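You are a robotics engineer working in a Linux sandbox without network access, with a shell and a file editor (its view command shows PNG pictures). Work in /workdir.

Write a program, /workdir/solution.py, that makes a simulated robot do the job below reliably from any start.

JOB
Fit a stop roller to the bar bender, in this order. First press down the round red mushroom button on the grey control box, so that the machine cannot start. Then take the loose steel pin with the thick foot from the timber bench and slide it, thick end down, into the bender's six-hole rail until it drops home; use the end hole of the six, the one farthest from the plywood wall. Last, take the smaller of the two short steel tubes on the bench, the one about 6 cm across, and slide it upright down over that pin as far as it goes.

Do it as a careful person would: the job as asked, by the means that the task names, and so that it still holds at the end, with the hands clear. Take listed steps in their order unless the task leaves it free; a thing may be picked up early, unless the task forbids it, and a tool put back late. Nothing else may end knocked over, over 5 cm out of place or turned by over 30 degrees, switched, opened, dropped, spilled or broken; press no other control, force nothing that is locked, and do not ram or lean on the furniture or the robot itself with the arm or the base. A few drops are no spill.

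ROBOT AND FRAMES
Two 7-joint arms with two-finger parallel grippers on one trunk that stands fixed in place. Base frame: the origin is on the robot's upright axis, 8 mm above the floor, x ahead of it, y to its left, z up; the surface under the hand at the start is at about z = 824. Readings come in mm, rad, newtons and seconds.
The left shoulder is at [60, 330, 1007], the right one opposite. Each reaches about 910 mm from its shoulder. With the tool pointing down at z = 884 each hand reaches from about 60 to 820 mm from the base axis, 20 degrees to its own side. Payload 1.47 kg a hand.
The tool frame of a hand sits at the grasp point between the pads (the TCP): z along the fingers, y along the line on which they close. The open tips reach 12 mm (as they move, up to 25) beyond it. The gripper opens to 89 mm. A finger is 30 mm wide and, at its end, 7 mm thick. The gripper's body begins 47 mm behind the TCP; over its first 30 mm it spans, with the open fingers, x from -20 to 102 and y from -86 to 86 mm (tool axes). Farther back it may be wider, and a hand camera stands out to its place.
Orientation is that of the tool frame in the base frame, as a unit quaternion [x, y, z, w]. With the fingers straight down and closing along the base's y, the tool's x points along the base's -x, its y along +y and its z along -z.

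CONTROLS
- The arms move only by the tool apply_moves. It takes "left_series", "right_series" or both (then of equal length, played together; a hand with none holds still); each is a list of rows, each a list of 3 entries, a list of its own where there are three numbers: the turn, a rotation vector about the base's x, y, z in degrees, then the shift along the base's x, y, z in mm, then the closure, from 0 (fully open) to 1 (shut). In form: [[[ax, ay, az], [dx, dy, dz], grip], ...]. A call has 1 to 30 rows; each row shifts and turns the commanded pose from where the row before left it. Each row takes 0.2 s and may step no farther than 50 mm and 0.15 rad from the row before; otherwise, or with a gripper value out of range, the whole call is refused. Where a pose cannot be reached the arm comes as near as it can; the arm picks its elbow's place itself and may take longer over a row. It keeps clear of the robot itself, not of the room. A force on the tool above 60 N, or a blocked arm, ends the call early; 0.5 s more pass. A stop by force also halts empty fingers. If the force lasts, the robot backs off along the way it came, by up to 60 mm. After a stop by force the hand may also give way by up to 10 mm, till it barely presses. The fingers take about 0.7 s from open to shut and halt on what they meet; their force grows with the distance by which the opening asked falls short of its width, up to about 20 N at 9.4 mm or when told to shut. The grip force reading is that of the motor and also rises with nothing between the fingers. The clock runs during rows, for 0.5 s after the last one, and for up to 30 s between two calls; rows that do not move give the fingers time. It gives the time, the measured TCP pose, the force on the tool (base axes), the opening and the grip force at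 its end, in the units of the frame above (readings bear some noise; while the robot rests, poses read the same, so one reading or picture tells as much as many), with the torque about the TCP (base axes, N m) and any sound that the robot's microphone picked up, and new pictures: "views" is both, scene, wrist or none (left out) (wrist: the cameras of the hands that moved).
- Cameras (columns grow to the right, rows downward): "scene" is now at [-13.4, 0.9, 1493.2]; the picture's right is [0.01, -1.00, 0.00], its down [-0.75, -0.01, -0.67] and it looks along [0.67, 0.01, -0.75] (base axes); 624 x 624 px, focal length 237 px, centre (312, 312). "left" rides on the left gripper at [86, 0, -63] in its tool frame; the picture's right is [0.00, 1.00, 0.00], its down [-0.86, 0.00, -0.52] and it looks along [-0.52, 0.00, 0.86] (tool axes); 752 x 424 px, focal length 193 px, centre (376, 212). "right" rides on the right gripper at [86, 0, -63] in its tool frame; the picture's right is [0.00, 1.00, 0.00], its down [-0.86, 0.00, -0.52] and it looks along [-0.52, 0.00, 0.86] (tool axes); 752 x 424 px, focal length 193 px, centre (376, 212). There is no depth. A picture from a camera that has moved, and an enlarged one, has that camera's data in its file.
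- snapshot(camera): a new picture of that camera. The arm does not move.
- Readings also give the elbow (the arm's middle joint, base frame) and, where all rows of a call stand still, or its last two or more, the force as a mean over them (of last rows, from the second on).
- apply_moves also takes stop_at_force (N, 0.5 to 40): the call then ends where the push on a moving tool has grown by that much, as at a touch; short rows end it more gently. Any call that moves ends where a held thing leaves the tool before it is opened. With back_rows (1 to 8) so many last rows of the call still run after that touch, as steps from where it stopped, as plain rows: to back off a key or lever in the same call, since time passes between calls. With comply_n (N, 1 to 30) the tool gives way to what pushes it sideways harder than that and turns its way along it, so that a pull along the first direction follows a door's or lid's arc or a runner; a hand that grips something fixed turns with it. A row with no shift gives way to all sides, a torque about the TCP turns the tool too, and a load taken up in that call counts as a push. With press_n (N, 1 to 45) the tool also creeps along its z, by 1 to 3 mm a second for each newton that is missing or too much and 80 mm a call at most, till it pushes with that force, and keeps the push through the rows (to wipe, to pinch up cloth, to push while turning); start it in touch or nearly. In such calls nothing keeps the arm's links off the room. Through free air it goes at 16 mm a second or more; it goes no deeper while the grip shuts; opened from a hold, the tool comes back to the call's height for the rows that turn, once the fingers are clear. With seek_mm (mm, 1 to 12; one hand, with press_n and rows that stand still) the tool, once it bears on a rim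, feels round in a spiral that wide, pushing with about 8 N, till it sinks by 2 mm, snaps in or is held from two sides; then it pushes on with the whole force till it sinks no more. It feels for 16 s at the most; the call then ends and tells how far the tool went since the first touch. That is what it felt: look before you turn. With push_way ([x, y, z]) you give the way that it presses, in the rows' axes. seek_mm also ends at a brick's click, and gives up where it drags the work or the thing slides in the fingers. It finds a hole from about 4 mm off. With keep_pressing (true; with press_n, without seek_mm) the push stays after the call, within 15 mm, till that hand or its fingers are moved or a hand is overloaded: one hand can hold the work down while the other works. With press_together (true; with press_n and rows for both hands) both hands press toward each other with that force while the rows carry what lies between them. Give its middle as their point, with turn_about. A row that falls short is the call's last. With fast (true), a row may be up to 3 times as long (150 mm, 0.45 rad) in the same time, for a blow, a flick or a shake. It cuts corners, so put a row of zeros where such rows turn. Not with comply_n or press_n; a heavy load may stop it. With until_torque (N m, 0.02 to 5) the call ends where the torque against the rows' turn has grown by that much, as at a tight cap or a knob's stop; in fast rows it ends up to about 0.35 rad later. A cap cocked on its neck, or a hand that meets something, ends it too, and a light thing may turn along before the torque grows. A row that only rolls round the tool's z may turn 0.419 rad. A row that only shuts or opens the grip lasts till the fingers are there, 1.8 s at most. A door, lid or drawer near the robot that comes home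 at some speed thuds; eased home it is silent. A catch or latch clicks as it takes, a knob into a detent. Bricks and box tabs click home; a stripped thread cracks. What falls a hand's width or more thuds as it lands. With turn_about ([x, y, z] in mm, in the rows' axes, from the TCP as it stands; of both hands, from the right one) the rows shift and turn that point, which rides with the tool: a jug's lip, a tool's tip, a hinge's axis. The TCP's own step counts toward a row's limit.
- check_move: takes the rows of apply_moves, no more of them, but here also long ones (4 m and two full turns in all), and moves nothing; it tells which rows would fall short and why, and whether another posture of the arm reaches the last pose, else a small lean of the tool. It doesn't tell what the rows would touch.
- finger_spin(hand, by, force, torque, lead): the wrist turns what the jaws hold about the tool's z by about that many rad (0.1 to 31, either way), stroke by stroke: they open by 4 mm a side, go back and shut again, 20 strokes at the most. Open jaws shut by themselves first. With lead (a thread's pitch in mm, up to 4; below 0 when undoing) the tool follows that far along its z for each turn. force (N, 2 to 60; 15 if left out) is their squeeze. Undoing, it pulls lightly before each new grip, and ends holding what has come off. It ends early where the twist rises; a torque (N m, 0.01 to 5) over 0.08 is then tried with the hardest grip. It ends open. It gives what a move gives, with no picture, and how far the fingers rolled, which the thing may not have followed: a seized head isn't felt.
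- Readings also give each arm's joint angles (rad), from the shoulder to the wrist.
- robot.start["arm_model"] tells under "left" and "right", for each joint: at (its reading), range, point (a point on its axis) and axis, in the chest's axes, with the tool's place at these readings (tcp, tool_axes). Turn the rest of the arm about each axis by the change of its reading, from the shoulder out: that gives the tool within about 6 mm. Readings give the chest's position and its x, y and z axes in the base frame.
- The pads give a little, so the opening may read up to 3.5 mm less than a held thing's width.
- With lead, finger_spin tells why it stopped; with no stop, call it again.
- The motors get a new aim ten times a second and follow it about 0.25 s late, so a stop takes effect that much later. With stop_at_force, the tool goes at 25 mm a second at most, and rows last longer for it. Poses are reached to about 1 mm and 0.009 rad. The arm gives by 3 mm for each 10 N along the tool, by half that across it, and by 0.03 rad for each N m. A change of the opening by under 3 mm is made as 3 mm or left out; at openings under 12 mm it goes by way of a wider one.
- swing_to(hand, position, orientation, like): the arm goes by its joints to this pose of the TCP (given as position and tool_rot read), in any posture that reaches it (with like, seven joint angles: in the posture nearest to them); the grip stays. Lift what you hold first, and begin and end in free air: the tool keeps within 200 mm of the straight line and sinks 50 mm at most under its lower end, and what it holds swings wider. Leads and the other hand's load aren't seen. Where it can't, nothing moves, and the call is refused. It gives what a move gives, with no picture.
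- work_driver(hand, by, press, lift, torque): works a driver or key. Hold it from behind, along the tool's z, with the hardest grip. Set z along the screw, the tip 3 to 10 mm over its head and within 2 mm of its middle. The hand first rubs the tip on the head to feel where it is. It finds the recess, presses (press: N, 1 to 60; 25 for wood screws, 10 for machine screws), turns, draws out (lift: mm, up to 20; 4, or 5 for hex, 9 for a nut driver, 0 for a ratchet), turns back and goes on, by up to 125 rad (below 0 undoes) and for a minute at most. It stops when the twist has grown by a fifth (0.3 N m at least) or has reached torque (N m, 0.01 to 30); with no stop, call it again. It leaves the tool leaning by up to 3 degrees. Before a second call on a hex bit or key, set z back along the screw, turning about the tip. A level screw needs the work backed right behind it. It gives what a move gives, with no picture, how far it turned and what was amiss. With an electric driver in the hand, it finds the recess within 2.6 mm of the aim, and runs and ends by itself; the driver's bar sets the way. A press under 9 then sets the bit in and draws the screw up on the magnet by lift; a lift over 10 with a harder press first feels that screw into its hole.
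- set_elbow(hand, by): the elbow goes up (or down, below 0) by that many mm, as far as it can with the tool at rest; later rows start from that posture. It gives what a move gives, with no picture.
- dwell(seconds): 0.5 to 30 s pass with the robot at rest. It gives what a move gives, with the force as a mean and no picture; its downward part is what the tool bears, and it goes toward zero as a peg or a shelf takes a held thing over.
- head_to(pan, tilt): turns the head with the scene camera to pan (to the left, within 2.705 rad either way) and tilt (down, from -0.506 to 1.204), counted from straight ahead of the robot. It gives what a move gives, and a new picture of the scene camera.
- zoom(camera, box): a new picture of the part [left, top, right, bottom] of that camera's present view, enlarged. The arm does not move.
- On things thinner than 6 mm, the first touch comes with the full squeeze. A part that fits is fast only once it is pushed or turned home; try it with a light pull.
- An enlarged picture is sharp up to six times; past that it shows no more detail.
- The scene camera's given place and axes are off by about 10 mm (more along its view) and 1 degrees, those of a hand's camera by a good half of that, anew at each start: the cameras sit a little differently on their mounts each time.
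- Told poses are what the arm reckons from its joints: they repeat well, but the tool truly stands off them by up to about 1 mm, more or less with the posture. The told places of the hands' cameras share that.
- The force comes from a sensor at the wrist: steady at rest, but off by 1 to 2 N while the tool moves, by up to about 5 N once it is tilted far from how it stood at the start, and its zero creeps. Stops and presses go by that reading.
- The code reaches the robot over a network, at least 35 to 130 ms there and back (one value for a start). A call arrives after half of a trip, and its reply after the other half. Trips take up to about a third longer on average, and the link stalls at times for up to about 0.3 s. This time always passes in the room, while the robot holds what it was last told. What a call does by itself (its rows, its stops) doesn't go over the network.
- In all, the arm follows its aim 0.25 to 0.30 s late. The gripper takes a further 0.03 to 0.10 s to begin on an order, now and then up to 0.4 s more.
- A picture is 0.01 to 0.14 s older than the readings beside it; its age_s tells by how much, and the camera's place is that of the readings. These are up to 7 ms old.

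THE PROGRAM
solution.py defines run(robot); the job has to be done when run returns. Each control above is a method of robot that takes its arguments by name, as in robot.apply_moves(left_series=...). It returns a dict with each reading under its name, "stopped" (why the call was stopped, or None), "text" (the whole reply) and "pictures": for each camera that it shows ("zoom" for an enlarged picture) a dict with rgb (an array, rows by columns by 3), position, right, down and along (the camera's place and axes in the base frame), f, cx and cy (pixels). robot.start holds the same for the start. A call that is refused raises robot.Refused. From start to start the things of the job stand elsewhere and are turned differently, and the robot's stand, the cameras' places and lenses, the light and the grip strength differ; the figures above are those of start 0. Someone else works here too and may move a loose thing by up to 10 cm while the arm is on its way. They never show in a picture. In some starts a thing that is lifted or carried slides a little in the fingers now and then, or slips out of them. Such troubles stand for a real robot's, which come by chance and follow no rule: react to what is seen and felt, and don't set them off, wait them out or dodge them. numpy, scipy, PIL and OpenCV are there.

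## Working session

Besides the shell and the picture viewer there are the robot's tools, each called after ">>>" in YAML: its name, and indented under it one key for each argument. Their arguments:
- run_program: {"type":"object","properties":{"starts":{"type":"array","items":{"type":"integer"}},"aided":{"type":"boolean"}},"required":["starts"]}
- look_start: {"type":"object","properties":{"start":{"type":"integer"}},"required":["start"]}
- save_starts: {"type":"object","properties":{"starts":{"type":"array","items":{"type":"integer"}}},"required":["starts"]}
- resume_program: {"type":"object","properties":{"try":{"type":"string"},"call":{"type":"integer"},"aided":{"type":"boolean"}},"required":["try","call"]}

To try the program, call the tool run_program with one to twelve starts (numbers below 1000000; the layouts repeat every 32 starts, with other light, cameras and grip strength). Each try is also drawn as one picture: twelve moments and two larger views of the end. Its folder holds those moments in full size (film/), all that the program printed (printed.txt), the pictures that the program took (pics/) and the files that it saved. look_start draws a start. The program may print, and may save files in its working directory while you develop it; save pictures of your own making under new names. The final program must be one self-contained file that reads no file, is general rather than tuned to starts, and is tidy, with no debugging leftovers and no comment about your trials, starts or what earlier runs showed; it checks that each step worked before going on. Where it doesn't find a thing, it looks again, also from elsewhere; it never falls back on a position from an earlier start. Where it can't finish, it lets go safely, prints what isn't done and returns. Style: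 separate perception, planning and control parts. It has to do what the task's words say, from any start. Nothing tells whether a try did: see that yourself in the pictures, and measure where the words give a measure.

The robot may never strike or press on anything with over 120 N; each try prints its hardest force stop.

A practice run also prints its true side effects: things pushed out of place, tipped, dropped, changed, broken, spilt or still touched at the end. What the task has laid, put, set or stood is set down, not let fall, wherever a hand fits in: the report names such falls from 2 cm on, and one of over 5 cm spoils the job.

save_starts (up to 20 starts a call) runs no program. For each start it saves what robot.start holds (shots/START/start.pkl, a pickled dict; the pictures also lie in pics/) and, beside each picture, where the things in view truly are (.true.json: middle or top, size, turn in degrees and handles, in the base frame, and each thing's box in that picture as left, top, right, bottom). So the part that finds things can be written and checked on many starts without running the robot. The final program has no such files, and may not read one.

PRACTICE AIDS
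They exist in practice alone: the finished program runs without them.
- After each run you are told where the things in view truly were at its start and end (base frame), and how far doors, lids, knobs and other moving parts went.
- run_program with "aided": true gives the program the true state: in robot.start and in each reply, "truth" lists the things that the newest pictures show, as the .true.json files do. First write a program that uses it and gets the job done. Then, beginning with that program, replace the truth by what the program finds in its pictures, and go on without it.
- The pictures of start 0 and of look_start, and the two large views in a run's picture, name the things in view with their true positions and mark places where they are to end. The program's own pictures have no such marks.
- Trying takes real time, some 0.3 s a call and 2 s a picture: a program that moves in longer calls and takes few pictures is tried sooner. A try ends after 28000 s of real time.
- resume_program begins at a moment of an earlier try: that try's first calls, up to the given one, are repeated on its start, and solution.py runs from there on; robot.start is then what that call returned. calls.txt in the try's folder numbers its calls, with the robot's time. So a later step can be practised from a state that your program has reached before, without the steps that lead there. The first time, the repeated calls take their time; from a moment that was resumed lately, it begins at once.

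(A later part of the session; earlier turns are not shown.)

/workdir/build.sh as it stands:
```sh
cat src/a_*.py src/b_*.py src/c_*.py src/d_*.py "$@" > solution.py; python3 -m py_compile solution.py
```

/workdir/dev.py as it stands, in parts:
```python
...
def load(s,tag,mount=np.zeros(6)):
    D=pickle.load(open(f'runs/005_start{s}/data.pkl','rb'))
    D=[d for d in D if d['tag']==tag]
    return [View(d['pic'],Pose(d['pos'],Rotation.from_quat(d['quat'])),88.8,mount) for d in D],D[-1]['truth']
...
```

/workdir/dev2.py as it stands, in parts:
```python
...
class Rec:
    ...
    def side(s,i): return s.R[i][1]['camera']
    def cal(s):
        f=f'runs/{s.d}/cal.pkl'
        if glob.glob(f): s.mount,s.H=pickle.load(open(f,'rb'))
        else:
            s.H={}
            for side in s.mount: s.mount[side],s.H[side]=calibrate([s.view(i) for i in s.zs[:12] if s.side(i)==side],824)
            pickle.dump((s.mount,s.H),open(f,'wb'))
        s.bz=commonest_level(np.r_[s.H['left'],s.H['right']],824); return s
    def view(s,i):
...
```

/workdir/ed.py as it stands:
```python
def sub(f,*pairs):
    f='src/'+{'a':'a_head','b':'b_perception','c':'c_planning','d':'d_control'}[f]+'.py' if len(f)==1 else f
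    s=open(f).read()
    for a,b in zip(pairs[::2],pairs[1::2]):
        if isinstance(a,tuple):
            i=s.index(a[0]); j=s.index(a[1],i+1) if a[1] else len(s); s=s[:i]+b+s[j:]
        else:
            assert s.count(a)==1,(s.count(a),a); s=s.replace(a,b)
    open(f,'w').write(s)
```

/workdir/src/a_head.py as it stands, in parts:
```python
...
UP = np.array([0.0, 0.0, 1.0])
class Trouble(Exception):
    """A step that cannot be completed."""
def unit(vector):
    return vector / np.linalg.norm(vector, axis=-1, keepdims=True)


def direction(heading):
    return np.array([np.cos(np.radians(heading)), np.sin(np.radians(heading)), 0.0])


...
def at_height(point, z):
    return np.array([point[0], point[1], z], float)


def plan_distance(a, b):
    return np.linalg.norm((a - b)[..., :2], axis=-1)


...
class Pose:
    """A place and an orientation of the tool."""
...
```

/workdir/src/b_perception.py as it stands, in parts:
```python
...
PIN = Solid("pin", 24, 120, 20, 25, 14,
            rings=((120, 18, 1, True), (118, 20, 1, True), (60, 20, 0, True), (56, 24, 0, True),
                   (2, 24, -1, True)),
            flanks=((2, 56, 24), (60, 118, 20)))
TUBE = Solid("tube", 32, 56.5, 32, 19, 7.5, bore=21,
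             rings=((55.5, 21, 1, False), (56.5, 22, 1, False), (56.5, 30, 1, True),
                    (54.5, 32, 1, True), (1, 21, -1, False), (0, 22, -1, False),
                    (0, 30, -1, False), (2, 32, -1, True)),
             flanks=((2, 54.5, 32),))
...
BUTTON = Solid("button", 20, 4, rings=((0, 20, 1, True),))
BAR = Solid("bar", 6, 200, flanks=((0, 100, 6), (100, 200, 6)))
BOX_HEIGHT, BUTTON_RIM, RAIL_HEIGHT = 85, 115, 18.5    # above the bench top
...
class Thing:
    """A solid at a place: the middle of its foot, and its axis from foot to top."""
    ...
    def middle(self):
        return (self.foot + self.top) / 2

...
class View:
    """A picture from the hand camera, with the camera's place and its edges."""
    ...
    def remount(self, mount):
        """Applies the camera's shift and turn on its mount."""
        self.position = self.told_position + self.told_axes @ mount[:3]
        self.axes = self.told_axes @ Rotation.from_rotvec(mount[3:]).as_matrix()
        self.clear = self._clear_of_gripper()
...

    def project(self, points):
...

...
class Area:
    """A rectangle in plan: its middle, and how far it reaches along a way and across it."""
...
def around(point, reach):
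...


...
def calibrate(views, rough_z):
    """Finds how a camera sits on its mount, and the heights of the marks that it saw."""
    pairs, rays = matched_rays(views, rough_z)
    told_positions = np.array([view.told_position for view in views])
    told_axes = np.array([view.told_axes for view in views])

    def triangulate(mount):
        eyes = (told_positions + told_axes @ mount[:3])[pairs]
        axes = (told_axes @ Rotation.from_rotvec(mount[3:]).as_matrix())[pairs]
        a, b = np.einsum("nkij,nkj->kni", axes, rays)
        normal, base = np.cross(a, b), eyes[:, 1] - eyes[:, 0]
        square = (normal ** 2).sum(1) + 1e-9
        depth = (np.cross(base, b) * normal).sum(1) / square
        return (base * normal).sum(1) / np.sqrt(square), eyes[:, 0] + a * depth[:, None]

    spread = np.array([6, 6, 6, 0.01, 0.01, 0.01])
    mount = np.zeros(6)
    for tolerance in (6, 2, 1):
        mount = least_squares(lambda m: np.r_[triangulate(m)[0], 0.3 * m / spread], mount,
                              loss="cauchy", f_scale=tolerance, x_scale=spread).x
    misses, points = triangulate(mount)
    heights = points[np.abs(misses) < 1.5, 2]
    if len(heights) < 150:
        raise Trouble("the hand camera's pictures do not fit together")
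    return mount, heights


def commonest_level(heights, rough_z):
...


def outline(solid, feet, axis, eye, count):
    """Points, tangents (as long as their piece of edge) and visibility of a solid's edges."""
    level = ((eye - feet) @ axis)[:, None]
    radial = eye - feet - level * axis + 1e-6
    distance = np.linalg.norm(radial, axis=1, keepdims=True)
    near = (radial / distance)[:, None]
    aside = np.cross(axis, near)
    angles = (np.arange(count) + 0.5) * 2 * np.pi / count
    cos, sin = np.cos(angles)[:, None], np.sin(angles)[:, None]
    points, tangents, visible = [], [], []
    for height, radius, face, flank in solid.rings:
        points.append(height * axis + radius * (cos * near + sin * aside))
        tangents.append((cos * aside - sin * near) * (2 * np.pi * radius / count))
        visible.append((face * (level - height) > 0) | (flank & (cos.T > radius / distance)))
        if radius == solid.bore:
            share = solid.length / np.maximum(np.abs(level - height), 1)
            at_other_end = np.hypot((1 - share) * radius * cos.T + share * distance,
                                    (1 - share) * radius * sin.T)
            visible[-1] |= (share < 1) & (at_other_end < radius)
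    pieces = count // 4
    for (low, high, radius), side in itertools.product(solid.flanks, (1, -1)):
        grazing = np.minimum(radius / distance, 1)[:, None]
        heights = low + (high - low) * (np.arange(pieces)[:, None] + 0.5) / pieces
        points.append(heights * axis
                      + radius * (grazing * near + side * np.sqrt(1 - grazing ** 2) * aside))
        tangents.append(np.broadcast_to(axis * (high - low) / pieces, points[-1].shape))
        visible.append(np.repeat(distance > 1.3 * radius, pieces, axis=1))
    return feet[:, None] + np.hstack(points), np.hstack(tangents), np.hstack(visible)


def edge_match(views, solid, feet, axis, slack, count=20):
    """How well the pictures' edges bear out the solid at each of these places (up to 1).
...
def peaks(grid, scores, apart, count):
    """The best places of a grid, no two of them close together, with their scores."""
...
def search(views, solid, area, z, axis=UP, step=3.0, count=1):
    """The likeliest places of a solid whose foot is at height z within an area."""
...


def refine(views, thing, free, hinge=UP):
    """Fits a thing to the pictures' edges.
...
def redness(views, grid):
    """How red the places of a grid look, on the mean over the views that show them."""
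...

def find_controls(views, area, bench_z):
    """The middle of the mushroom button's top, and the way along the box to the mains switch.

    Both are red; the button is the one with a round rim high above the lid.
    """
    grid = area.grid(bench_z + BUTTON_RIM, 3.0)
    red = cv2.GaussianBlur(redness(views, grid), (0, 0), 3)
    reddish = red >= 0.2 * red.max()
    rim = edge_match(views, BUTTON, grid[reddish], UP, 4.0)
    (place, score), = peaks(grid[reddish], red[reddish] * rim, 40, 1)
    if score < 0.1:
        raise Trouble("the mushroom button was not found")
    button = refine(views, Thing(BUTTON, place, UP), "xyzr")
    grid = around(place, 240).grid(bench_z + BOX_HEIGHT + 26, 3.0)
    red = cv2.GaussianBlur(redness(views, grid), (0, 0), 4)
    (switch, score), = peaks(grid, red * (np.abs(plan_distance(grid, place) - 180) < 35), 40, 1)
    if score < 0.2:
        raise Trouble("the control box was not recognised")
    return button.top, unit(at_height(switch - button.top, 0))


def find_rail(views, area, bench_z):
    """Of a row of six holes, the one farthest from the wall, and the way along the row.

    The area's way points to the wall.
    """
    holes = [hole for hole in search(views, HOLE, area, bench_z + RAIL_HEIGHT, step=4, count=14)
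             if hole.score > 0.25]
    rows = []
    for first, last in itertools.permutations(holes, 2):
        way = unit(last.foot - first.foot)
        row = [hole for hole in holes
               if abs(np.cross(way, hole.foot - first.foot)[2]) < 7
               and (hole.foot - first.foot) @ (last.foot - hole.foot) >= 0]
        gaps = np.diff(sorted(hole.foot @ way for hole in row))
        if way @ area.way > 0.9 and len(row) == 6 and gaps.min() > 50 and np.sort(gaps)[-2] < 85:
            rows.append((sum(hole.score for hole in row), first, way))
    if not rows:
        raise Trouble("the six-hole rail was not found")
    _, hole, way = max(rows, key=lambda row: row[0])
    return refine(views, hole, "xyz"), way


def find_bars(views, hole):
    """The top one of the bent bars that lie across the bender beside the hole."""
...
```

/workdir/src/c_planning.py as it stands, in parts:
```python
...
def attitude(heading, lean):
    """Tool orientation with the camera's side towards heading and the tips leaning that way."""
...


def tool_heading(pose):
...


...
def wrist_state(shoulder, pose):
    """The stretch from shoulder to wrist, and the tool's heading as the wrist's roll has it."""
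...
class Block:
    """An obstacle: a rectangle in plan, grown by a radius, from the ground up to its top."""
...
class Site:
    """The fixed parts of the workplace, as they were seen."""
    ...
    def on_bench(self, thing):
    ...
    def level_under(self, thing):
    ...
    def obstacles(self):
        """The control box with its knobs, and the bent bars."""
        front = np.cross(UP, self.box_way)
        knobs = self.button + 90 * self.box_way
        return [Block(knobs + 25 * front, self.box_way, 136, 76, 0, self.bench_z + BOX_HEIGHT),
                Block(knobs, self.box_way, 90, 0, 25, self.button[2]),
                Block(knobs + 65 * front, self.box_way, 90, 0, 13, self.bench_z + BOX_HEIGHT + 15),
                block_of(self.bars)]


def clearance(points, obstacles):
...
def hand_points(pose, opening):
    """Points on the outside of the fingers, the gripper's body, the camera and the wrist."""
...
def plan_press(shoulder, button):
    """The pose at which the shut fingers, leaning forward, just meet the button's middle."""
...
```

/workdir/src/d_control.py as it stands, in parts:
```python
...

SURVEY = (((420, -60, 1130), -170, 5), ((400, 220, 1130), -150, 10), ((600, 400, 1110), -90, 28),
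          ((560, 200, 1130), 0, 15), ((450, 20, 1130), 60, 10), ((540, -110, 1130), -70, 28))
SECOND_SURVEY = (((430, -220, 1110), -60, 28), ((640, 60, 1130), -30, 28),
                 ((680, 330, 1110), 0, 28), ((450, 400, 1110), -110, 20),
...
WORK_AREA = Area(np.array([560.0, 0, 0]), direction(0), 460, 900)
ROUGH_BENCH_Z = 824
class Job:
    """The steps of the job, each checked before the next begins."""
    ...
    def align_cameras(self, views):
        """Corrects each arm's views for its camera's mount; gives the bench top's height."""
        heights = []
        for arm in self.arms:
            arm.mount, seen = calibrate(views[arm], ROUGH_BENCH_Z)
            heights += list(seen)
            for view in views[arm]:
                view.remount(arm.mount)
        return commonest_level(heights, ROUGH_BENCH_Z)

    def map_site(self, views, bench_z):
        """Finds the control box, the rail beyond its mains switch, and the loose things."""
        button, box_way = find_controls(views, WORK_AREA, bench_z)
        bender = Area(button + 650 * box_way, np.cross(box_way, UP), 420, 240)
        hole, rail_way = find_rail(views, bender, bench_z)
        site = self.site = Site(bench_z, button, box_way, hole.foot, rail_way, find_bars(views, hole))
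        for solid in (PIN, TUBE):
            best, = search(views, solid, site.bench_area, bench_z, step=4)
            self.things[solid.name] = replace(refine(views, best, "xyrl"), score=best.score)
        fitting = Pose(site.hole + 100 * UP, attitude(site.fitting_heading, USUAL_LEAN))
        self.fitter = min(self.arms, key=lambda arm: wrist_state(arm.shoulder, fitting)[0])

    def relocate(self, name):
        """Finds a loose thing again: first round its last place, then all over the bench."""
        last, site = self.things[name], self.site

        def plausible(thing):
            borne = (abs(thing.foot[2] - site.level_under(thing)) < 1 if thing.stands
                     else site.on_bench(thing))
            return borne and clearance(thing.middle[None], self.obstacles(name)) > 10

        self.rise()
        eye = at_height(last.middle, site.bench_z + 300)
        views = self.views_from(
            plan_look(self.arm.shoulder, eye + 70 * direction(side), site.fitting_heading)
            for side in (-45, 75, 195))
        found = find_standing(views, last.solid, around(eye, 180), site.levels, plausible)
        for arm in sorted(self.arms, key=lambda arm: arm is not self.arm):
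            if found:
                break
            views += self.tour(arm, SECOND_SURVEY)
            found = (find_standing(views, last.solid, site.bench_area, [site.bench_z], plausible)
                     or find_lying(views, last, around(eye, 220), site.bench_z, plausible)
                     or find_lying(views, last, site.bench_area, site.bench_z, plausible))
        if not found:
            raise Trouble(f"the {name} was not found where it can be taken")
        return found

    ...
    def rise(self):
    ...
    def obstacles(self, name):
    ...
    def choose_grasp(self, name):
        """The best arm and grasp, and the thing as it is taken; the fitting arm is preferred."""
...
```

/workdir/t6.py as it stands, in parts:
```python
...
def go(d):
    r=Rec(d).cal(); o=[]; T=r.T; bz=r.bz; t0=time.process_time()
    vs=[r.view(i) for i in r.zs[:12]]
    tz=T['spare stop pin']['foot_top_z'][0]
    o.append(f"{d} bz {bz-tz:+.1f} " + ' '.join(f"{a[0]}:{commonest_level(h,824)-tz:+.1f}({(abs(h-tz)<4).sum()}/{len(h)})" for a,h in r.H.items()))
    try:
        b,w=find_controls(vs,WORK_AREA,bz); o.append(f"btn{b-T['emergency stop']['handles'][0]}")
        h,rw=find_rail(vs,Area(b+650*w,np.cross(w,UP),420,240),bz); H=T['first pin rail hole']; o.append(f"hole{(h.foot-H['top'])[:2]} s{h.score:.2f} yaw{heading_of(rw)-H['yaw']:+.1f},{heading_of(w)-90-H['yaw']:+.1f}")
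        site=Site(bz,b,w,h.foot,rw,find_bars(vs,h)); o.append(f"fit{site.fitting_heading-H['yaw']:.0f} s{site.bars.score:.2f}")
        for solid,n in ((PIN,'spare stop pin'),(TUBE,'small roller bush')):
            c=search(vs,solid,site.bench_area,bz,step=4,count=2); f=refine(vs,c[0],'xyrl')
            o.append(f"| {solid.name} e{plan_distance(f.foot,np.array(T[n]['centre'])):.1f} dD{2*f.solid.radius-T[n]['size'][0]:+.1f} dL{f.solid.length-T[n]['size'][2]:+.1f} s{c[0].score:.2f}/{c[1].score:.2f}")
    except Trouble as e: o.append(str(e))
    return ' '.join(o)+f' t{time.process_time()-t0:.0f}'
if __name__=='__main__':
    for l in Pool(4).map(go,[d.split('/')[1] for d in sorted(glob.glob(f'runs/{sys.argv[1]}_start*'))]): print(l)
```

View /workdir/m.png

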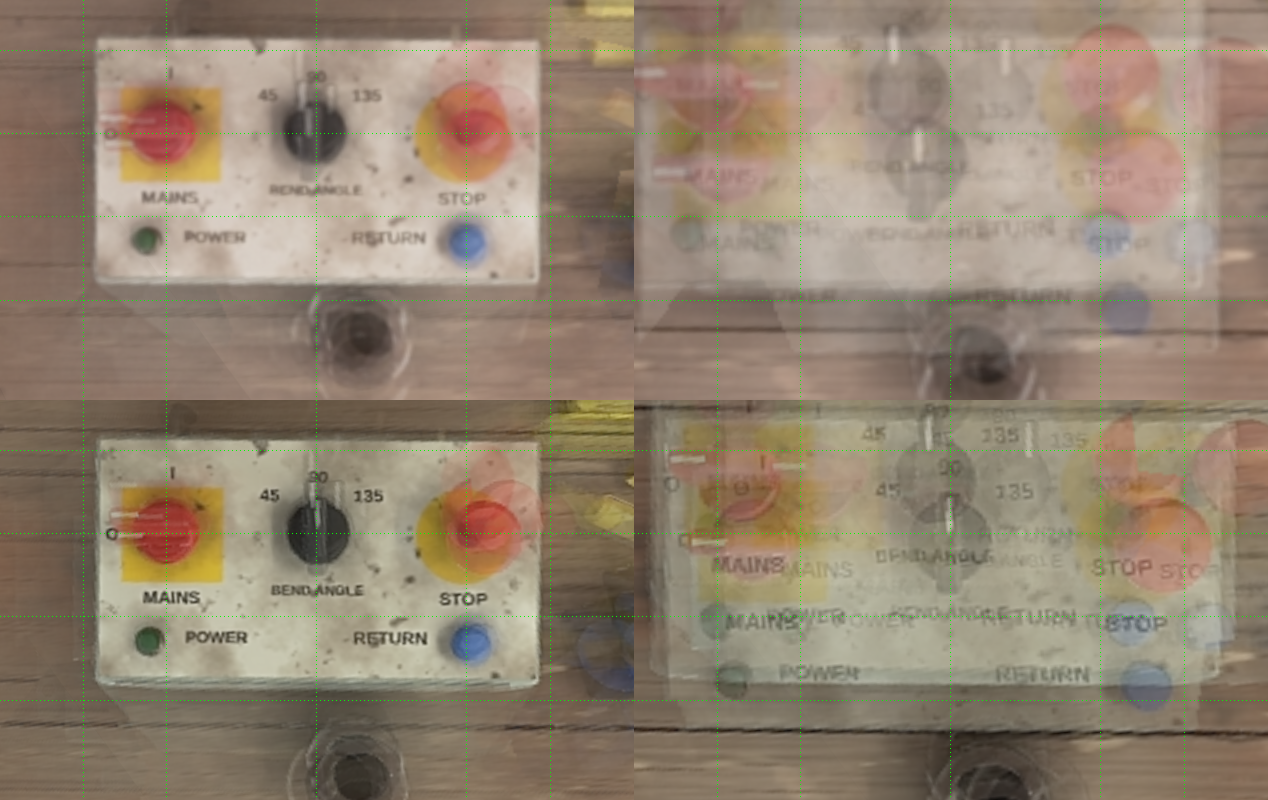

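```bash
cd /workdir && rm runs/039_*/cal.pkl && python3 - <<'EOF'
from ed import sub
sub('b',
'''"""Finds how a camera sits on its mount, and the heights of the marks that it saw."""''',
'''"""Finds how a camera sits on its mount, and the places of the marks that it saw."""''',
('''    heights = points[np.abs''', "def outline("),
'''    marks = points[np.abs(misses) < 1.5]
    if len(marks) < 150:
        raise Trouble("a hand camera's pictures do not fit together")
    return mount, marks


def bench_height(marks, button):
    """The commonest height of the marks round the control box."""
    heights = marks[plan_distance(marks, button) < 420, 2]
    levels = button[2] - BUTTON_RIM + np.arange(-20, 15, 0.25)
    return levels[np.exp(-np.subtract.outer(levels, heights) ** 2 / 6).sum(1).argmax()]


''',
("def find_controls(", '''    red = cv2.GaussianBlur(redness(views, grid), (0, 0), 4)'''),
'''def find_controls(views, area, rough_z):
    """The middle of the mushroom button's top, and the way along the box to the mains switch.

    Both are red; the button is the one with a round rim high above the lid.
    """
    found = []
    for z in rough_z + BUTTON_RIM + np.arange(-42, 43, 6):
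        grid = area.grid(z, 3.0)
        red = cv2.GaussianBlur(redness(views, grid), (0, 0), 3)
        reddish = red > max(0.2 * red.max(), 0.05)
        if reddish.any():
            rim = edge_match(views, BUTTON, grid[reddish], UP, 4.0)
            found += peaks(grid[reddish], red[reddish] * rim, 40, 1)
    place, score = max(found, key=lambda peak: peak[1], default=(None, 0))
    if score < 0.1:
        raise Trouble("the mushroom button was not found")
    button = refine(views, Thing(BUTTON, place, UP), "xyzr")
    grid = around(place, 240).grid(button.foot[2] - BUTTON_RIM + BOX_HEIGHT + 10, 3.0)
''')
sub('c', "Block(knobs + 25 * front, self.box_way, 136, 76, 0,", "Block(knobs + 18 * front, self.box_way, 136, 76, 0,")
sub('d',
('''        """Corrects each arm's views''', '''        bender = Area('''),
'''        """Corrects each arm's views for its camera's mount; gives the marks seen in them."""
        marks = []
        for arm in self.arms:
            arm.mount, seen = calibrate(views[arm], ROUGH_BENCH_Z)
            marks.append(seen)
            for view in views[arm]:
                view.remount(arm.mount)
        return np.vstack(marks)

    def map_site(self, views, marks):
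        """Finds the control box, the rail beyond its mains switch, and the loose things."""
        button, box_way = find_controls(views, WORK_AREA, ROUGH_BENCH_Z)
        bench_z = bench_height(marks, button)
''')
sub('dev2.py',"        s.bz=commonest_level(np.r_[s.H['left'],s.H['right']],824); return s","        s.marks=np.vstack(list(s.H.values())); s.bz=bench_height(s.marks,np.array(s.T['emergency stop']['handles'][0])+5*UP); return s")
sub('t6.py',('''    o.append(f"{d} bz''','    try:'),'''    o.append(f"{d[9:]} {[len(h) for h in r.H.values()]}")
''',"find_controls(vs,WORK_AREA,bz); ","find_controls(vs,WORK_AREA,824); bz=bench_height(r.marks,b); o.append(f'bz{bz-tz:+.1f} top{b[2]-bz:.0f}'); ",
"        h,rw=find_rail",'''        best=[]
        for z in range(900,990,6):
            g=WORK_AREA.grid(z,3.); red=cv2.GaussianBlur(redness(vs,g),(0,0),3); m=red>0.05
            if m.any(): best+=peaks(g[m],red[m]*edge_match(vs,BUTTON,g[m],UP,4.),40,2)
        o.append('B%.2f/%.2f'%(max(s for p,s in best),max(s for p,s in best if plan_distance(p,b)>60)))
        h,rw=find_rail''')
sub('devwrap.py','commonest_level','bench_height')
EOF
sed -i 's/Pool(4)/Pool(2)/' t6.py; OMP_NUM_THREADS=1 python3 t6.py 039
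```

```text
10 [1766, 1691] bz-8.1 top100 btn[ -3.3 181.3 -22.9] B0.43/0.43 the six-hole rail was not found t6
12 [864, 1480] bz+1.1 top119 btn[-0.4 -0.6  4.9] B0.35/0.31 hole[-0.3 -0.1] s0.74 yaw+0.6,+1.2 fit-45 s0.77 | pin e0.4 dD-0.2 dL-0.9 s0.39/0.21 | tube e1.1 dD-1.2 dL-1.3 s0.51/0.22 t19
16 [960, 1990] bz+0.8 top120 btn[-0.9 -1.2  6.1] B0.36/0.33 hole[-0.4 -0.1] s0.72 yaw+0.6,+1.2 fit-45 s0.70 | pin e1.7 dD-0.3 dL+0.4 s0.41/0.23 | tube e1.7 dD-1.3 dL+0.3 s0.51/0.24 t18
19 [855, 1185] the control box was not recognised t3
21 [990, 1929] bz+0.4 top120 btn[-0.9  0.7  5.9] B0.38/0.28 hole[-0.3  0.2] s0.75 yaw+0.6,+0.6 fit-45 s0.70 | pin e0.2 dD-0.1 dL-1.0 s0.40/0.21 | tube e0.0 dD-1.2 dL-1.9 s0.53/0.27 t21
26 [2399, 1430] bz+0.2 top120 btn[-0.8 -1.   5.4] B0.37/0.34 hole[-0.2 -0.2] s0.76 yaw+0.4,+1.0 fit-45 s0.72 | pin e1.1 dD-0.2 dL-0.2 s0.49/0.22 | tube e0.7 dD-0.8 dL+0.2 s0.55/0.30 t20
4 [1742, 1582] bz+0.2 top121 btn[-0.4  1.   6.4] B0.39/0.39 hole[0.4 1.2] s0.74 yaw+0.2,+0.9 fit-44 s0.72 | pin e0.6 dD-0.0 dL+0.4 s0.43/0.19 | tube e0.4 dD-1.5 dL-0.8 s0.53/0.30 t19
51 [471, 1131] the control box was not recognised t3
7 [852, 1534] bz-1.1 top119 btn[ 0.7 -0.5  2.9] B0.39/0.36 hole[0.7 0.1] s0.73 yaw+0.4,+0.4 fit-45 s0.68 | pin e0.5 dD+0.0 dL-0.8 s0.40/0.27 | tube e0.7 dD-1.1 dL-0.7 s0.54/0.25 t19
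8 [1077, 1932] bz-0.4 top120 btn[ 1.2 -0.3  4.8] B0.45/0.41 hole[1.3 1.3] s0.70 yaw+0.4,+1.0 fit-44 s0.66 | pin e1.2 dD-0.4 dL-0.2 s0.41/0.27 | tube e0.7 dD-1.0 dL-0.8 s0.46/0.21 t18
```

```bash
cd /workdir && cat > t8.py <<'EOF'
from dev2 import *
import sys
from multiprocessing import Pool
def go(d):
    r=Rec(d).cal(); vs=[r.view(i) for i in r.zs[:12]]; b=np.array(r.T['emergency stop']['handles'][0])
    P=[];S=[]
    for z in 824+BUTTON_RIM+np.arange(-60,43,6):
        g=WORK_AREA.grid(z,3.); red=cv2.GaussianBlur(redness(vs,g),(0,0),3); m=red>0.05
        if m.any(): P.append(g[m]); S.append(np.c_[red[m],edge_match(vs,BUTTON,g[m],UP,4.)])
    P=np.vstack(P);S=np.vstack(S)
    o=[]
    for p,s in peaks(P,S.prod(1),60,4):
        k=np.argmin(np.linalg.norm(P-p,axis=1))
        o.append(f"d{plan_distance(p,b):.0f} z{p[2]-r.bz:.0f} {S[k,0]:.2f}*{S[k,1]:.2f}={s:.2f}")
    return d[9:]+' '+' | '.join(o)
if __name__=='__main__':
    for l in Pool(2).map(go,[d.split('/')[1] for d in sorted(glob.glob(f'runs/{sys.argv[1]}_start*'))]): print(l)
EOF
OMP_NUM_THREADS=1 python3 t8.py 039
```

```text
10 d181 z88 0.89*0.45=0.40 | d2 z112 0.85*0.47=0.40 | d127 z46 0.18*0.20=0.04 | d152 z70 0.23*0.12=0.03
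12 d1 z114 0.82*0.46=0.38 | d180 z90 0.81*0.37=0.30 | d531 z66 0.38*0.21=0.08 | d463 z90 0.35*0.20=0.07
16 d2 z116 0.83*0.45=0.37 | d180 z92 0.83*0.38=0.32 | d360 z158 0.25*0.11=0.03 | d161 z56 0.30*0.09=0.03
19 d178 z90 0.76*0.32=0.24 | d9 z114 0.75*0.23=0.18 | d149 z60 0.43*0.22=0.10 | d104 z72 0.37*0.21=0.08
21 d3 z118 0.86*0.45=0.38 | d183 z88 0.82*0.33=0.27 | d472 z82 0.64*0.16=0.10 | d368 z112 0.53*0.19=0.10
26 d2 z115 0.84*0.45=0.38 | d182 z91 0.84*0.39=0.33 | d426 z97 0.64*0.15=0.10 | d313 z121 0.52*0.17=0.09
4 d1 z117 0.85*0.49=0.42 | d181 z93 0.89*0.45=0.39 | d78 z81 0.21*0.24=0.05 | d155 z39 0.26*0.17=0.04
51 d180 z90 0.80*0.32=0.26 | d4 z114 0.76*0.25=0.19 | d227 z126 0.50*0.19=0.10 | d151 z66 0.44*0.22=0.10
7 d2 z115 0.85*0.49=0.42 | d180 z91 0.82*0.42=0.35 | d431 z109 0.31*0.13=0.04 | d307 z145 0.27*0.13=0.03
8 d1 z116 0.86*0.54=0.47 | d180 z92 0.89*0.46=0.41 | d174 z146 0.21*0.15=0.03 | d190 z50 0.28*0.10=0.03
```

```bash
cd /workdir && python3 - <<'EOF'
from ed import sub
sub('b',
'''    def sample(self, image, pixels):''',
'''    def nearness(self, points):
        """How much this view counts at these points: fully, unless they are far from it."""
        return np.minimum(400 / np.linalg.norm(points - self.position, axis=-1), 1) ** 3

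    def sample(self, image, pixels):''',
'''            total[part] += (length * agreement).sum(1)
            weight[part] += (length * clear).sum(1)
    return total / (weight + len(views) * solid.radius)
''',
'''            nearness = view.nearness(feet[part])
            total[part] += nearness * (length * agreement).sum(1)
            weight[part] += nearness * ((length * clear).sum(1) + solid.radius)
    return total / weight
''',
'''        pixels = view.project(grid)
        total = total + view.sample(np.clip((share - 0.33) * 6, 0, 1) * view.clear, pixels)
        weight = weight + view.sample(view.clear, pixels)
    return total / (weight + 0.5)
''',
'''        pixels, nearness = view.project(grid), view.nearness(grid)
        total += nearness * view.sample(np.clip((share - 0.33) * 6, 0, 1) * view.clear, pixels)
        weight += nearness * (view.sample(view.clear, pixels) + 0.08)
    return total / weight
''')
EOF
OMP_NUM_THREADS=1 python3 t8.py 039
```

```text
10 d2 z112 0.82*0.54=0.44 | d181 z88 0.85*0.46=0.39 | d644 z46 0.14*0.28=0.04 | d61 z46 0.23*0.11=0.03
12 d1 z114 0.78*0.48=0.37 | d180 z90 0.76*0.38=0.29 | d531 z66 0.30*0.17=0.05 | d463 z90 0.27*0.17=0.05
16 d2 z116 0.80*0.50=0.40 | d180 z92 0.79*0.39=0.31 | d360 z158 0.29*0.19=0.06 | d130 z158 0.15*0.12=0.02
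19 d180 z90 0.69*0.34=0.23 | d9 z114 0.72*0.29=0.21 | d104 z72 0.31*0.24=0.08 | d142 z48 0.38*0.19=0.07
21 d3 z118 0.82*0.49=0.40 | d180 z88 0.79*0.35=0.28 | d454 z76 0.38*0.15=0.06 | d368 z112 0.34*0.14=0.05
26 d2 z115 0.79*0.48=0.38 | d179 z91 0.80*0.41=0.32 | d426 z97 0.41*0.12=0.05 | d364 z109 0.39*0.11=0.04
4 d1 z117 0.82*0.56=0.46 | d181 z93 0.84*0.46=0.39 | d61 z45 0.28*0.20=0.06 | d67 z51 0.26*0.12=0.03
51 d180 z90 0.75*0.37=0.28 | d4 z114 0.72*0.29=0.21 | d65 z150 0.48*0.18=0.09 | d84 z78 0.33*0.24=0.08
7 d2 z115 0.82*0.51=0.42 | d180 z91 0.79*0.43=0.34 | d438 z151 0.46*0.09=0.04 | d391 z151 0.19*0.13=0.03
8 d1 z116 0.81*0.59=0.48 | d180 z92 0.84*0.46=0.39 | d635 z50 0.13*0.32=0.04 | d174 z146 0.20*0.15=0.03
```

```bash
cd /workdir && python3 - <<'EOF'
from ed import sub
sub('b',
("def find_controls(", "def find_rail("),
'''def find_controls(views, area, rough_z):
    """The middle of the mushroom button's top, and the way along the box to the mains switch.

    Both are red and round; the switch's disc lies on the lid, the button's rim is well above it.
    """
    places, scores = [], []
    for z in rough_z + BUTTON_RIM + np.arange(-66, 43, 6):
        grid = area.grid(z, 3.0)
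        red = cv2.GaussianBlur(redness(views, grid), (0, 0), 3)
        reddish = red >= min(red.max(), 0.2)
        places.append(grid[reddish])
        scores.append(red[reddish] * edge_match(views, BUTTON, grid[reddish], UP, 4.0))
    knobs = [place for place, score in peaks(np.vstack(places), np.hstack(scores), 60, 4)
             if score > 0.12]
    for high, low in itertools.permutations(knobs, 2):
        if abs(plan_distance(high, low) - 180) < 25 and 11 < high[2] - low[2] < 40:
            button, switch = (refine(views, Thing(BUTTON, place, UP), "xyzr")
                              for place in (high, low))
            return button.top, unit(at_height(switch.top - button.top, 0))
    raise Trouble("the mushroom button was not found")


''')
sub('d',("SURVEY = (((420","SECOND_SURVEY = "),
'''SURVEY = (((400, 560, 1130), 60, 20), ((600, 400, 1110), -90, 28), ((400, 220, 1130), -150, 10),
          ((420, -60, 1130), -170, 5), ((540, -110, 1130), -70, 28), ((450, 20, 1130), 60, 10),
          ((560, 200, 1130), 0, 15))
''')
sub('t6.py',("        best=[]","        h,rw=find_rail"),"")
EOF
OMP_NUM_THREADS=1 python3 t6.py 039
```

```text
10 [1766, 1691] bz-0.3 top120 btn[0.9 1.  4.2] hole[-0.4  1.3] s0.76 yaw+0.4,+0.4 fit-45 s0.71 | pin e1.4 dD-0.9 dL+1.7 s0.37/0.30 | tube e1.8 dD-1.1 dL-0.9 s0.45/0.23 t17
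12 [864, 1480] bz+1.0 top119 btn[-0.3 -0.7  4.7] hole[-0.4 -0. ] s0.76 yaw+0.8,+0.2 fit-45 s0.78 | pin e0.4 dD-0.3 dL-0.9 s0.40/0.28 | tube e1.2 dD-1.1 dL-1.0 s0.51/0.22 t16
16 [960, 1990] bz+0.8 top120 btn[-0.8 -1.1  5.8] hole[-0.8 -0.2] s0.75 yaw+0.5,+0.5 fit-45 s0.74 | pin e1.8 dD-0.2 dL+0.5 s0.42/0.31 | tube e1.4 dD-1.6 dL+0.3 s0.49/0.24 t16
19 [855, 1185] bz+1.6 top120 btn[-1.6 -4.2  6.9] hole[-0.6 -0.9] s0.65 yaw-0.4,+0.2 fit-46 s0.63 | pin e1.1 dD-1.1 dL+0.3 s0.53/0.28 | tube e1.0 dD-1.9 dL-0.0 s0.51/0.23 t16
21 [990, 1929] bz+0.3 top120 btn[-0.8  0.6  5.8] hole[-0.1  0.1] s0.76 yaw+0.1,+0.1 fit-45 s0.75 | pin e0.2 dD-0.1 dL-0.9 s0.41/0.26 | tube e0.3 dD-0.8 dL-1.6 s0.55/0.28 t16
26 [2399, 1430] bz+0.2 top120 btn[-0.9 -0.9  5.4] hole[-0.3 -0.2] s0.77 yaw+1.0,+0.4 fit-45 s0.74 | pin e1.1 dD-0.2 dL-0.2 s0.46/0.24 | tube e0.7 dD-0.7 dL+0.1 s0.53/0.33 t17
4 [1742, 1582] bz+0.2 top121 btn[-0.2  1.1  6.2] hole[0.4 1.2] s0.77 yaw+0.3,-0.3 fit-44 s0.75 | pin e0.5 dD+0.0 dL+0.5 s0.42/0.25 | tube e0.4 dD-1.6 dL-0.9 s0.54/0.29 t16
51 [471, 1131] bz+0.6 top119 btn[-1.6 -2.8  4.6] hole[-0.1  0.7] s0.67 yaw-0.5,+0.1 fit-44 s0.68 | pin e0.4 dD-0.6 dL+0.7 s0.46/0.29 | tube e0.4 dD-2.2 dL+0.6 s0.49/0.23 t18
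7 [852, 1534] bz-1.1 top119 btn[ 0.7 -0.6  2.9] hole[ 0.6 -0. ] s0.75 yaw+0.9,+0.2 fit-45 s0.69 | pin e0.5 dD-0.0 dL-0.6 s0.38/0.34 | tube e0.9 dD-0.7 dL-0.4 s0.51/0.22 t16
8 [1077, 1932] bz-0.5 top120 btn[ 1.2 -0.3  4.7] hole[1.2 1.2] s0.75 yaw+0.1,+0.1 fit-44 s0.66 | pin e1.2 dD-0.4 dL-0.0 s0.43/0.33 | tube e0.7 dD-1.0 dL-0.5 s0.45/0.20 t16
```

```bash
cd /workdir && cat > t9.py <<'EOF'
from dev2 import *
import dev2,sys
from multiprocessing import Pool
def go(d):
    r=Rec(d).cal(); T=r.T; bz=r.bz; vs=[r.view(i) for i in r.zs[:12]]
    H=T['first pin rail hole']; site=Site(bz,None,None,np.array(H['top'],float),direction(H['yaw']),None); o=[d[9:].rjust(2)]
    for R,p in ((400,0),(400,1),(450,2),(500,4),(400,3)):
        View.nearness=lambda s,x: np.minimum(R/np.linalg.norm(x-s.position,axis=-1),1)**p
        for solid,n in ((PIN,'spare stop pin'),(TUBE,'small roller bush')):
            c=search(vs,solid,site.bench_area,bz,step=4,count=2)
            o.append(f"{c[0].score*100:.0f}/{c[1].score*100:.0f}")
            if solid is PIN: k=c
        o.append('|')
    o.append(str([round(refine(vs,c,'xy').score,2) for c in k])+str(np.round([(k[1].foot-site.hole)@w for w in (site.rail_way,site.to_bench)])))
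    return ' '.join(o)
if __name__=='__main__':
    for l in Pool(2).map(go,[d.split('/')[1] for d in sorted(glob.glob(f'runs/{sys.argv[1]}_start*'))]): print(l)
EOF
OMP_NUM_THREADS=1 python3 t9.py 039
```

```text
10 41/21 42/24 | 40/24 43/24 | 40/25 43/25 | 40/26 43/25 | 40/29 43/23 | [np.float64(0.47), np.float64(0.32)][176. 650.]
12 42/21 52/22 | 42/23 52/22 | 42/25 52/23 | 42/25 52/24 | 42/28 52/23 | [np.float64(0.5), np.float64(0.31)][180. 650.]
16 38/23 50/24 | 39/26 49/25 | 39/28 49/25 | 39/29 49/27 | 41/32 49/25 | [np.float64(0.51), np.float64(0.33)][180. 650.]
19 51/28 52/22 | 50/28 51/22 | 50/29 51/23 | 50/30 51/24 | 49/29 51/23 | [np.float64(0.58), np.float64(0.28)][ 76. 738.]
21 42/21 54/27 | 42/21 54/27 | 42/22 54/28 | 42/23 54/29 | 41/26 55/28 | [np.float64(0.47), np.float64(0.29)][180. 650.]
26 49/22 54/30 | 49/21 55/31 | 49/21 55/32 | 49/21 55/33 | 49/24 55/33 | [np.float64(0.61), np.float64(0.25)][180. 650.]
 4 48/19 53/30 | 48/20 53/30 | 48/21 53/31 | 48/22 53/32 | 49/23 54/30 | [np.float64(0.59), np.float64(0.27)][172. 650.]
51 47/28 50/22 | 47/29 49/23 | 47/29 49/23 | 46/30 49/25 | 47/29 49/24 | [np.float64(0.53), np.float64(0.31)][-232.  618.]
 7 37/27 55/24 | 37/30 54/23 | 37/31 54/23 | 37/31 54/23 | 37/35 54/22 | [np.float64(0.47), np.float64(0.38)][180. 650.]
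 8 41/27 46/21 | 41/29 47/20 | 41/30 47/19 | 41/30 47/19 | 40/33 47/19 | [np.float64(0.51), np.float64(0.35)][180. 650.]
```

```bash
cd /workdir && python3 - <<'EOF'
from ed import sub
sub('b',"np.minimum(400 / np.linalg.norm(points - self.position, axis=-1), 1) ** 3","np.minimum(450 / np.linalg.norm(points - self.position, axis=-1), 1) ** 2")
sub('d',
('''        site = self.site = Site(''','''        fitting = Pose('''),
'''        bars = find_bars(views, hole)
        site = self.site = Site(bench_z, button, box_way, hole.foot, rail_way, bars)
        for solid in (PIN, TUBE):
            best = max(search(views, solid, site.bench_area, bench_z, step=4, count=3),
                       key=lambda thing: (self.plausible(thing), thing.score))
            self.things[solid.name] = replace(refine(views, best, "xyrl"), score=best.score)
''',
('''    def relocate(''','''        self.rise()
        eye ='''),
'''    def plausible(self, thing):
        """Whether a thing could be where it seems to be: borne, and not inside anything else."""
        borne = (abs(thing.foot[2] - self.site.level_under(thing)) < 1 if thing.stands
                 else self.site.on_bench(thing))
        return borne and clearance(thing.middle[None], self.obstacles(thing.solid.name)) > 10

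    def relocate(self, name):
        """Finds a loose thing again: first round its last place, then all over the bench."""
        last, site, plausible = self.things[name], self.site, self.plausible
''')
sub('dev2.py',"s.zs[:12]","s.zs[:14]")
EOF
sed -i 's/zs\[:12\]/zs[:14]/' t6.py t8.py t9.py; sh build.sh devwrap.py; sed -n '/^class Job/,/def push_till/p' src/d_control.py | sed -n '62,150p'; grep -n "self.right\|self.left" src/d_control.py
```

```text
                       key=lambda thing: (self.plausible(thing), thing.score))
            self.things[solid.name] = replace(refine(views, best, "xyrl"), score=best.score)
        fitting = Pose(site.hole + 100 * UP, attitude(site.fitting_heading, USUAL_LEAN))
        self.fitter = min(self.arms, key=lambda arm: wrist_state(arm.shoulder, fitting)[0])

    def plausible(self, thing):
        """Whether a thing could be where it seems to be: borne, and not inside anything else."""
        borne = (abs(thing.foot[2] - self.site.level_under(thing)) < 1 if thing.stands
                 else self.site.on_bench(thing))
        return borne and clearance(thing.middle[None], self.obstacles(thing.solid.name)) > 10

    def relocate(self, name):
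        """Finds a loose thing again: first round its last place, then all over the bench."""
        last, site, plausible = self.things[name], self.site, self.plausible
        self.rise()
        eye = at_height(last.middle, site.bench_z + 300)
        views = self.views_from(
            plan_look(self.arm.shoulder, eye + 70 * direction(side), site.fitting_heading)
            for side in (-45, 75, 195))
        found = find_standing(views, last.solid, around(eye, 180), site.levels, plausible)
        for arm in sorted(self.arms, key=lambda arm: arm is not self.arm):
            if found:
                break
            views += self.tour(arm, SECOND_SURVEY)
            found = (find_standing(views, last.solid, site.bench_area, [site.bench_z], plausible)
                     or find_lying(views, last, around(eye, 220), site.bench_z, plausible)
                     or find_lying(views, last, site.bench_area, site.bench_z, plausible))
        if not found:
            raise Trouble(f"the {name} was not found where it can be taken")
        return found

    # -- getting about

    def use(self, arm):
        """Makes an arm the working one, once the other is out of its way."""
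        if arm is not self.arm:
            self.park()
            self.arm = arm

    def park(self):
        if self.site:
            self.rise()
        self.arm.move(self.arm.station(*PARKING))

    def rise(self):
        aim = self.arm.aim
        lack = self.site.bench_z + HEADROOM - aim.position[2]
        if lack > 1:
            self.arm.move(shifted(aim, lack * UP), step=30)

    def travel(self, goal):
        """Takes the empty left hand over everything on the bench to a goal."""
        self.rise()
        lack = max(self.site.bench_z + HEADROOM - goal.position[2], 0)
        self.arm.move(shifted(goal, lack * UP), goal, rest=2)

    def obstacles(self, name):
        others = [block_of(thing) for other, thing in self.things.items() if other != name]
        return self.site.obstacles() + others

    # -- the button

    def press_button(self):
        arm = min(self.arms, key=lambda arm: plan_distance(arm.shoulder, self.site.button))
        touch = plan_press(arm.shoulder, self.site.button)
        self.use(arm)
        arm.set_fingers(0)
        arm.move(shifted(touch, 60 * UP), shifted(touch, 12 * UP), rest=2)
        try:
            self.push_till_latched(touch)
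        finally:
            arm.move(shifted(touch, 60 * UP), step=20)

    def push_till_latched(self, touch):
263:        arm = self.right
```

```bash
cd /workdir && python3 - <<'EOF'
from ed import sub
sub('d',"        arm = self.right\n","        arm = self.arm\n","Takes the empty left hand","Takes the empty hand")
EOF
sh build.sh devwrap.py; cat > t10.py <<'EOF'
from dev2 import *
class R: start=pickle.load(open('shots/0/start.pkl','rb'))
def mk(yaw,rob):
    j=Job(R); w=direction(yaw); l=direction(yaw+90); H=at_height(-rob[0]*w-rob[1]*l,842.5)
    bars=Thing(BAR,H+42*UP-55*direction(yaw-45)-30*direction(yaw+45),direction(yaw+45))
    s=j.site=Site(824,at_height(H+172*w-653*l,944),l,H,w,bars)
    f=Pose(s.hole+100*UP,attitude(s.fitting_heading,25)); st=[wrist_state(a.shoulder,f)[:2] for a in j.arms]
    j.fitter=min(j.arms,key=lambda a: wrist_state(a.shoulder,f)[0])
    a=min(j.arms,key=lambda a: plan_distance(a.shoulder,s.button))
    try: p=round(wrist_state(a.shoulder,plan_press(a.shoulder,s.button))[0])
    except Trouble: p='OUT'
    print('yaw',yaw,rob,'fit',np.round(st).tolist(),'press',a.side,p)
    return j
for yaw,rob in ((-6,(-575,-314)),(-38,(-545,-365)),(38,(-545,-300)),(-20,(-575,-290))):
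    j=mk(yaw,rob); s=j.site
    for x in (200,120,43,-60,-180):
        o=[]
        for y in (220,300,380,460,520,585,660):
            t=Thing(TUBE,at_height(s.hole+x*s.rail_way+y*s.to_bench,824),UP); j.things={'tube':t}
            if clearance(t.middle[None],s.obstacles())<32: o.append('-'.center(17)); continue
            try:
                a,p,_=j.choose_grasp('tube'); o.append(f"{a.side[0]}{(tool_heading(p)-yaw+180)%360-180:4.0f}/{np.degrees(np.arcsin(p.rotation.apply([1,0,0])[2])):.0f} {wrist_state(a.shoulder,p)[0]:.0f} r{min(clearance(hand_points(p,88),s.obstacles()),99):2.0f}".ljust(17))
            except Trouble: o.append('OUT'.center(17))
        print(f'{x:5d}',*o)
EOF
python3 t10.py
```

```text
yaw -6 (-575, -314) fit [[429.0, -51.0], [761.0, -105.0]] press right 425
  200 l -45/36 596 r99  l -30/36 610 r64  r  75/25 601 r 3          -                 -                 -                 -        
  120 l -60/25 566 r99  l -45/30 561 r76  l -75/36 613 r14          -                 -                 -                 -        
   43 l -60/25 492 r99  l -45/25 507 r69  l -45/25 546 r30  l   0/36 588 r15  r   0/30 352 r15  r   0/30 339 r15  r   0/30 336 r15 
  -60 l -60/25 394 r99  l -45/25 417 r99  l -45/25 462 r79  l -45/25 515 r78  l -45/25 558 r78  r -45/25 301 r78  r -45/25 283 r78 
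 -180 l -45/25 274 r99  l -45/25 320 r99  l -45/25 375 r99  l -45/25 436 r99  l -45/25 486 r99  r -75/25 252 r99  r -90/25 250 r99 
yaw -38 (-545, -365) fit [[586.0, -58.0], [646.0, -117.0]] press right 249
  200 r -45/25 540 r99  r -45/25 485 r69  r -90/36 542 r20          -                 -                 -                 -        
  120 r -60/25 517 r99  r -45/25 428 r69  r -90/36 481 r26          -                 -                 -                 -        
   43 l -45/36 576 r99  r -45/25 381 r69  r -45/25 320 r30  r -15/18 239 r 5  r-180/10 331 r 6  r-165/10 324 r 0  r-180/10 331 r 6 
  -60 l -60/25 522 r99  l -45/25 521 r99  r -45/25 263 r79  r -75/25 253 r59  r -90/25 237 r52  r-120/25 251 r44  r-120/25 233 r44 
 -180 l -45/25 386 r99  l -45/25 407 r99  l -45/25 440 r99  r -75/36 232 r99  r-135/36 236 r99  l -45/25 563 r99  r 120/36 231 r99 
yaw 38 (-545, -300) fit [[243.0, -79.0], [857.0, -92.0]] press left 512
  200 l -60/25 377 r99  l -45/25 379 r69  l -90/36 446 r20          -                 -                 -                 -        
  120 l -60/25 299 r99  l -45/25 306 r69  l -90/36 371 r26          -                 -                 -                 -        
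   43 l -75/25 247 r99  l -45/25 238 r69  l -45/25 284 r30  l   0/30 369 r15  l   0/30 421 r15  l   0/30 480 r15  l   0/30 549 r15 
  -60 l-120/25 233 r99  l-120/25 253 r99  l -15/25 241 r81  l -45/25 283 r78  l -45/25 336 r78  l -45/25 396 r78  l -45/25 466 r78 
 -180 l-180/30 231 r99  l  45/25 246 r99  l   0/25 239 r99  l -45/25 246 r99  l -45/25 305 r99  l -45/25 368 r99  l -45/25 442 r99 
yaw -20 (-575, -290) fit [[505.0, -48.0], [678.0, -108.0]] press right 356
  200 r  45/25 536 r99  r -30/25 542 r59  r  75/10 547 r16          -                 -                 -                 -        
  120 l -45/36 602 r99  l -30/36 619 r67  r -90/36 562 r26          -                 -                 -                 -        
   43 l -60/30 562 r99  l -30/30 567 r84  r -45/25 395 r30  r   0/30 281 r15  r   0/30 266 r15  r   0/30 261 r15  r   0/30 270 r15 
  -60 l -60/25 477 r99  l -45/25 497 r99  l -45/25 539 r79  r -45/25 268 r78  r -45/25 237 r78  r -60/25 240 r70  r -75/25 254 r59 
 -180 l -45/25 355 r99  l -45/25 396 r99  l -45/25 446 r99  r -75/25 242 r99  r-105/25 248 r99  r-120/25 240 r99  r-135/25 247 r99 
```

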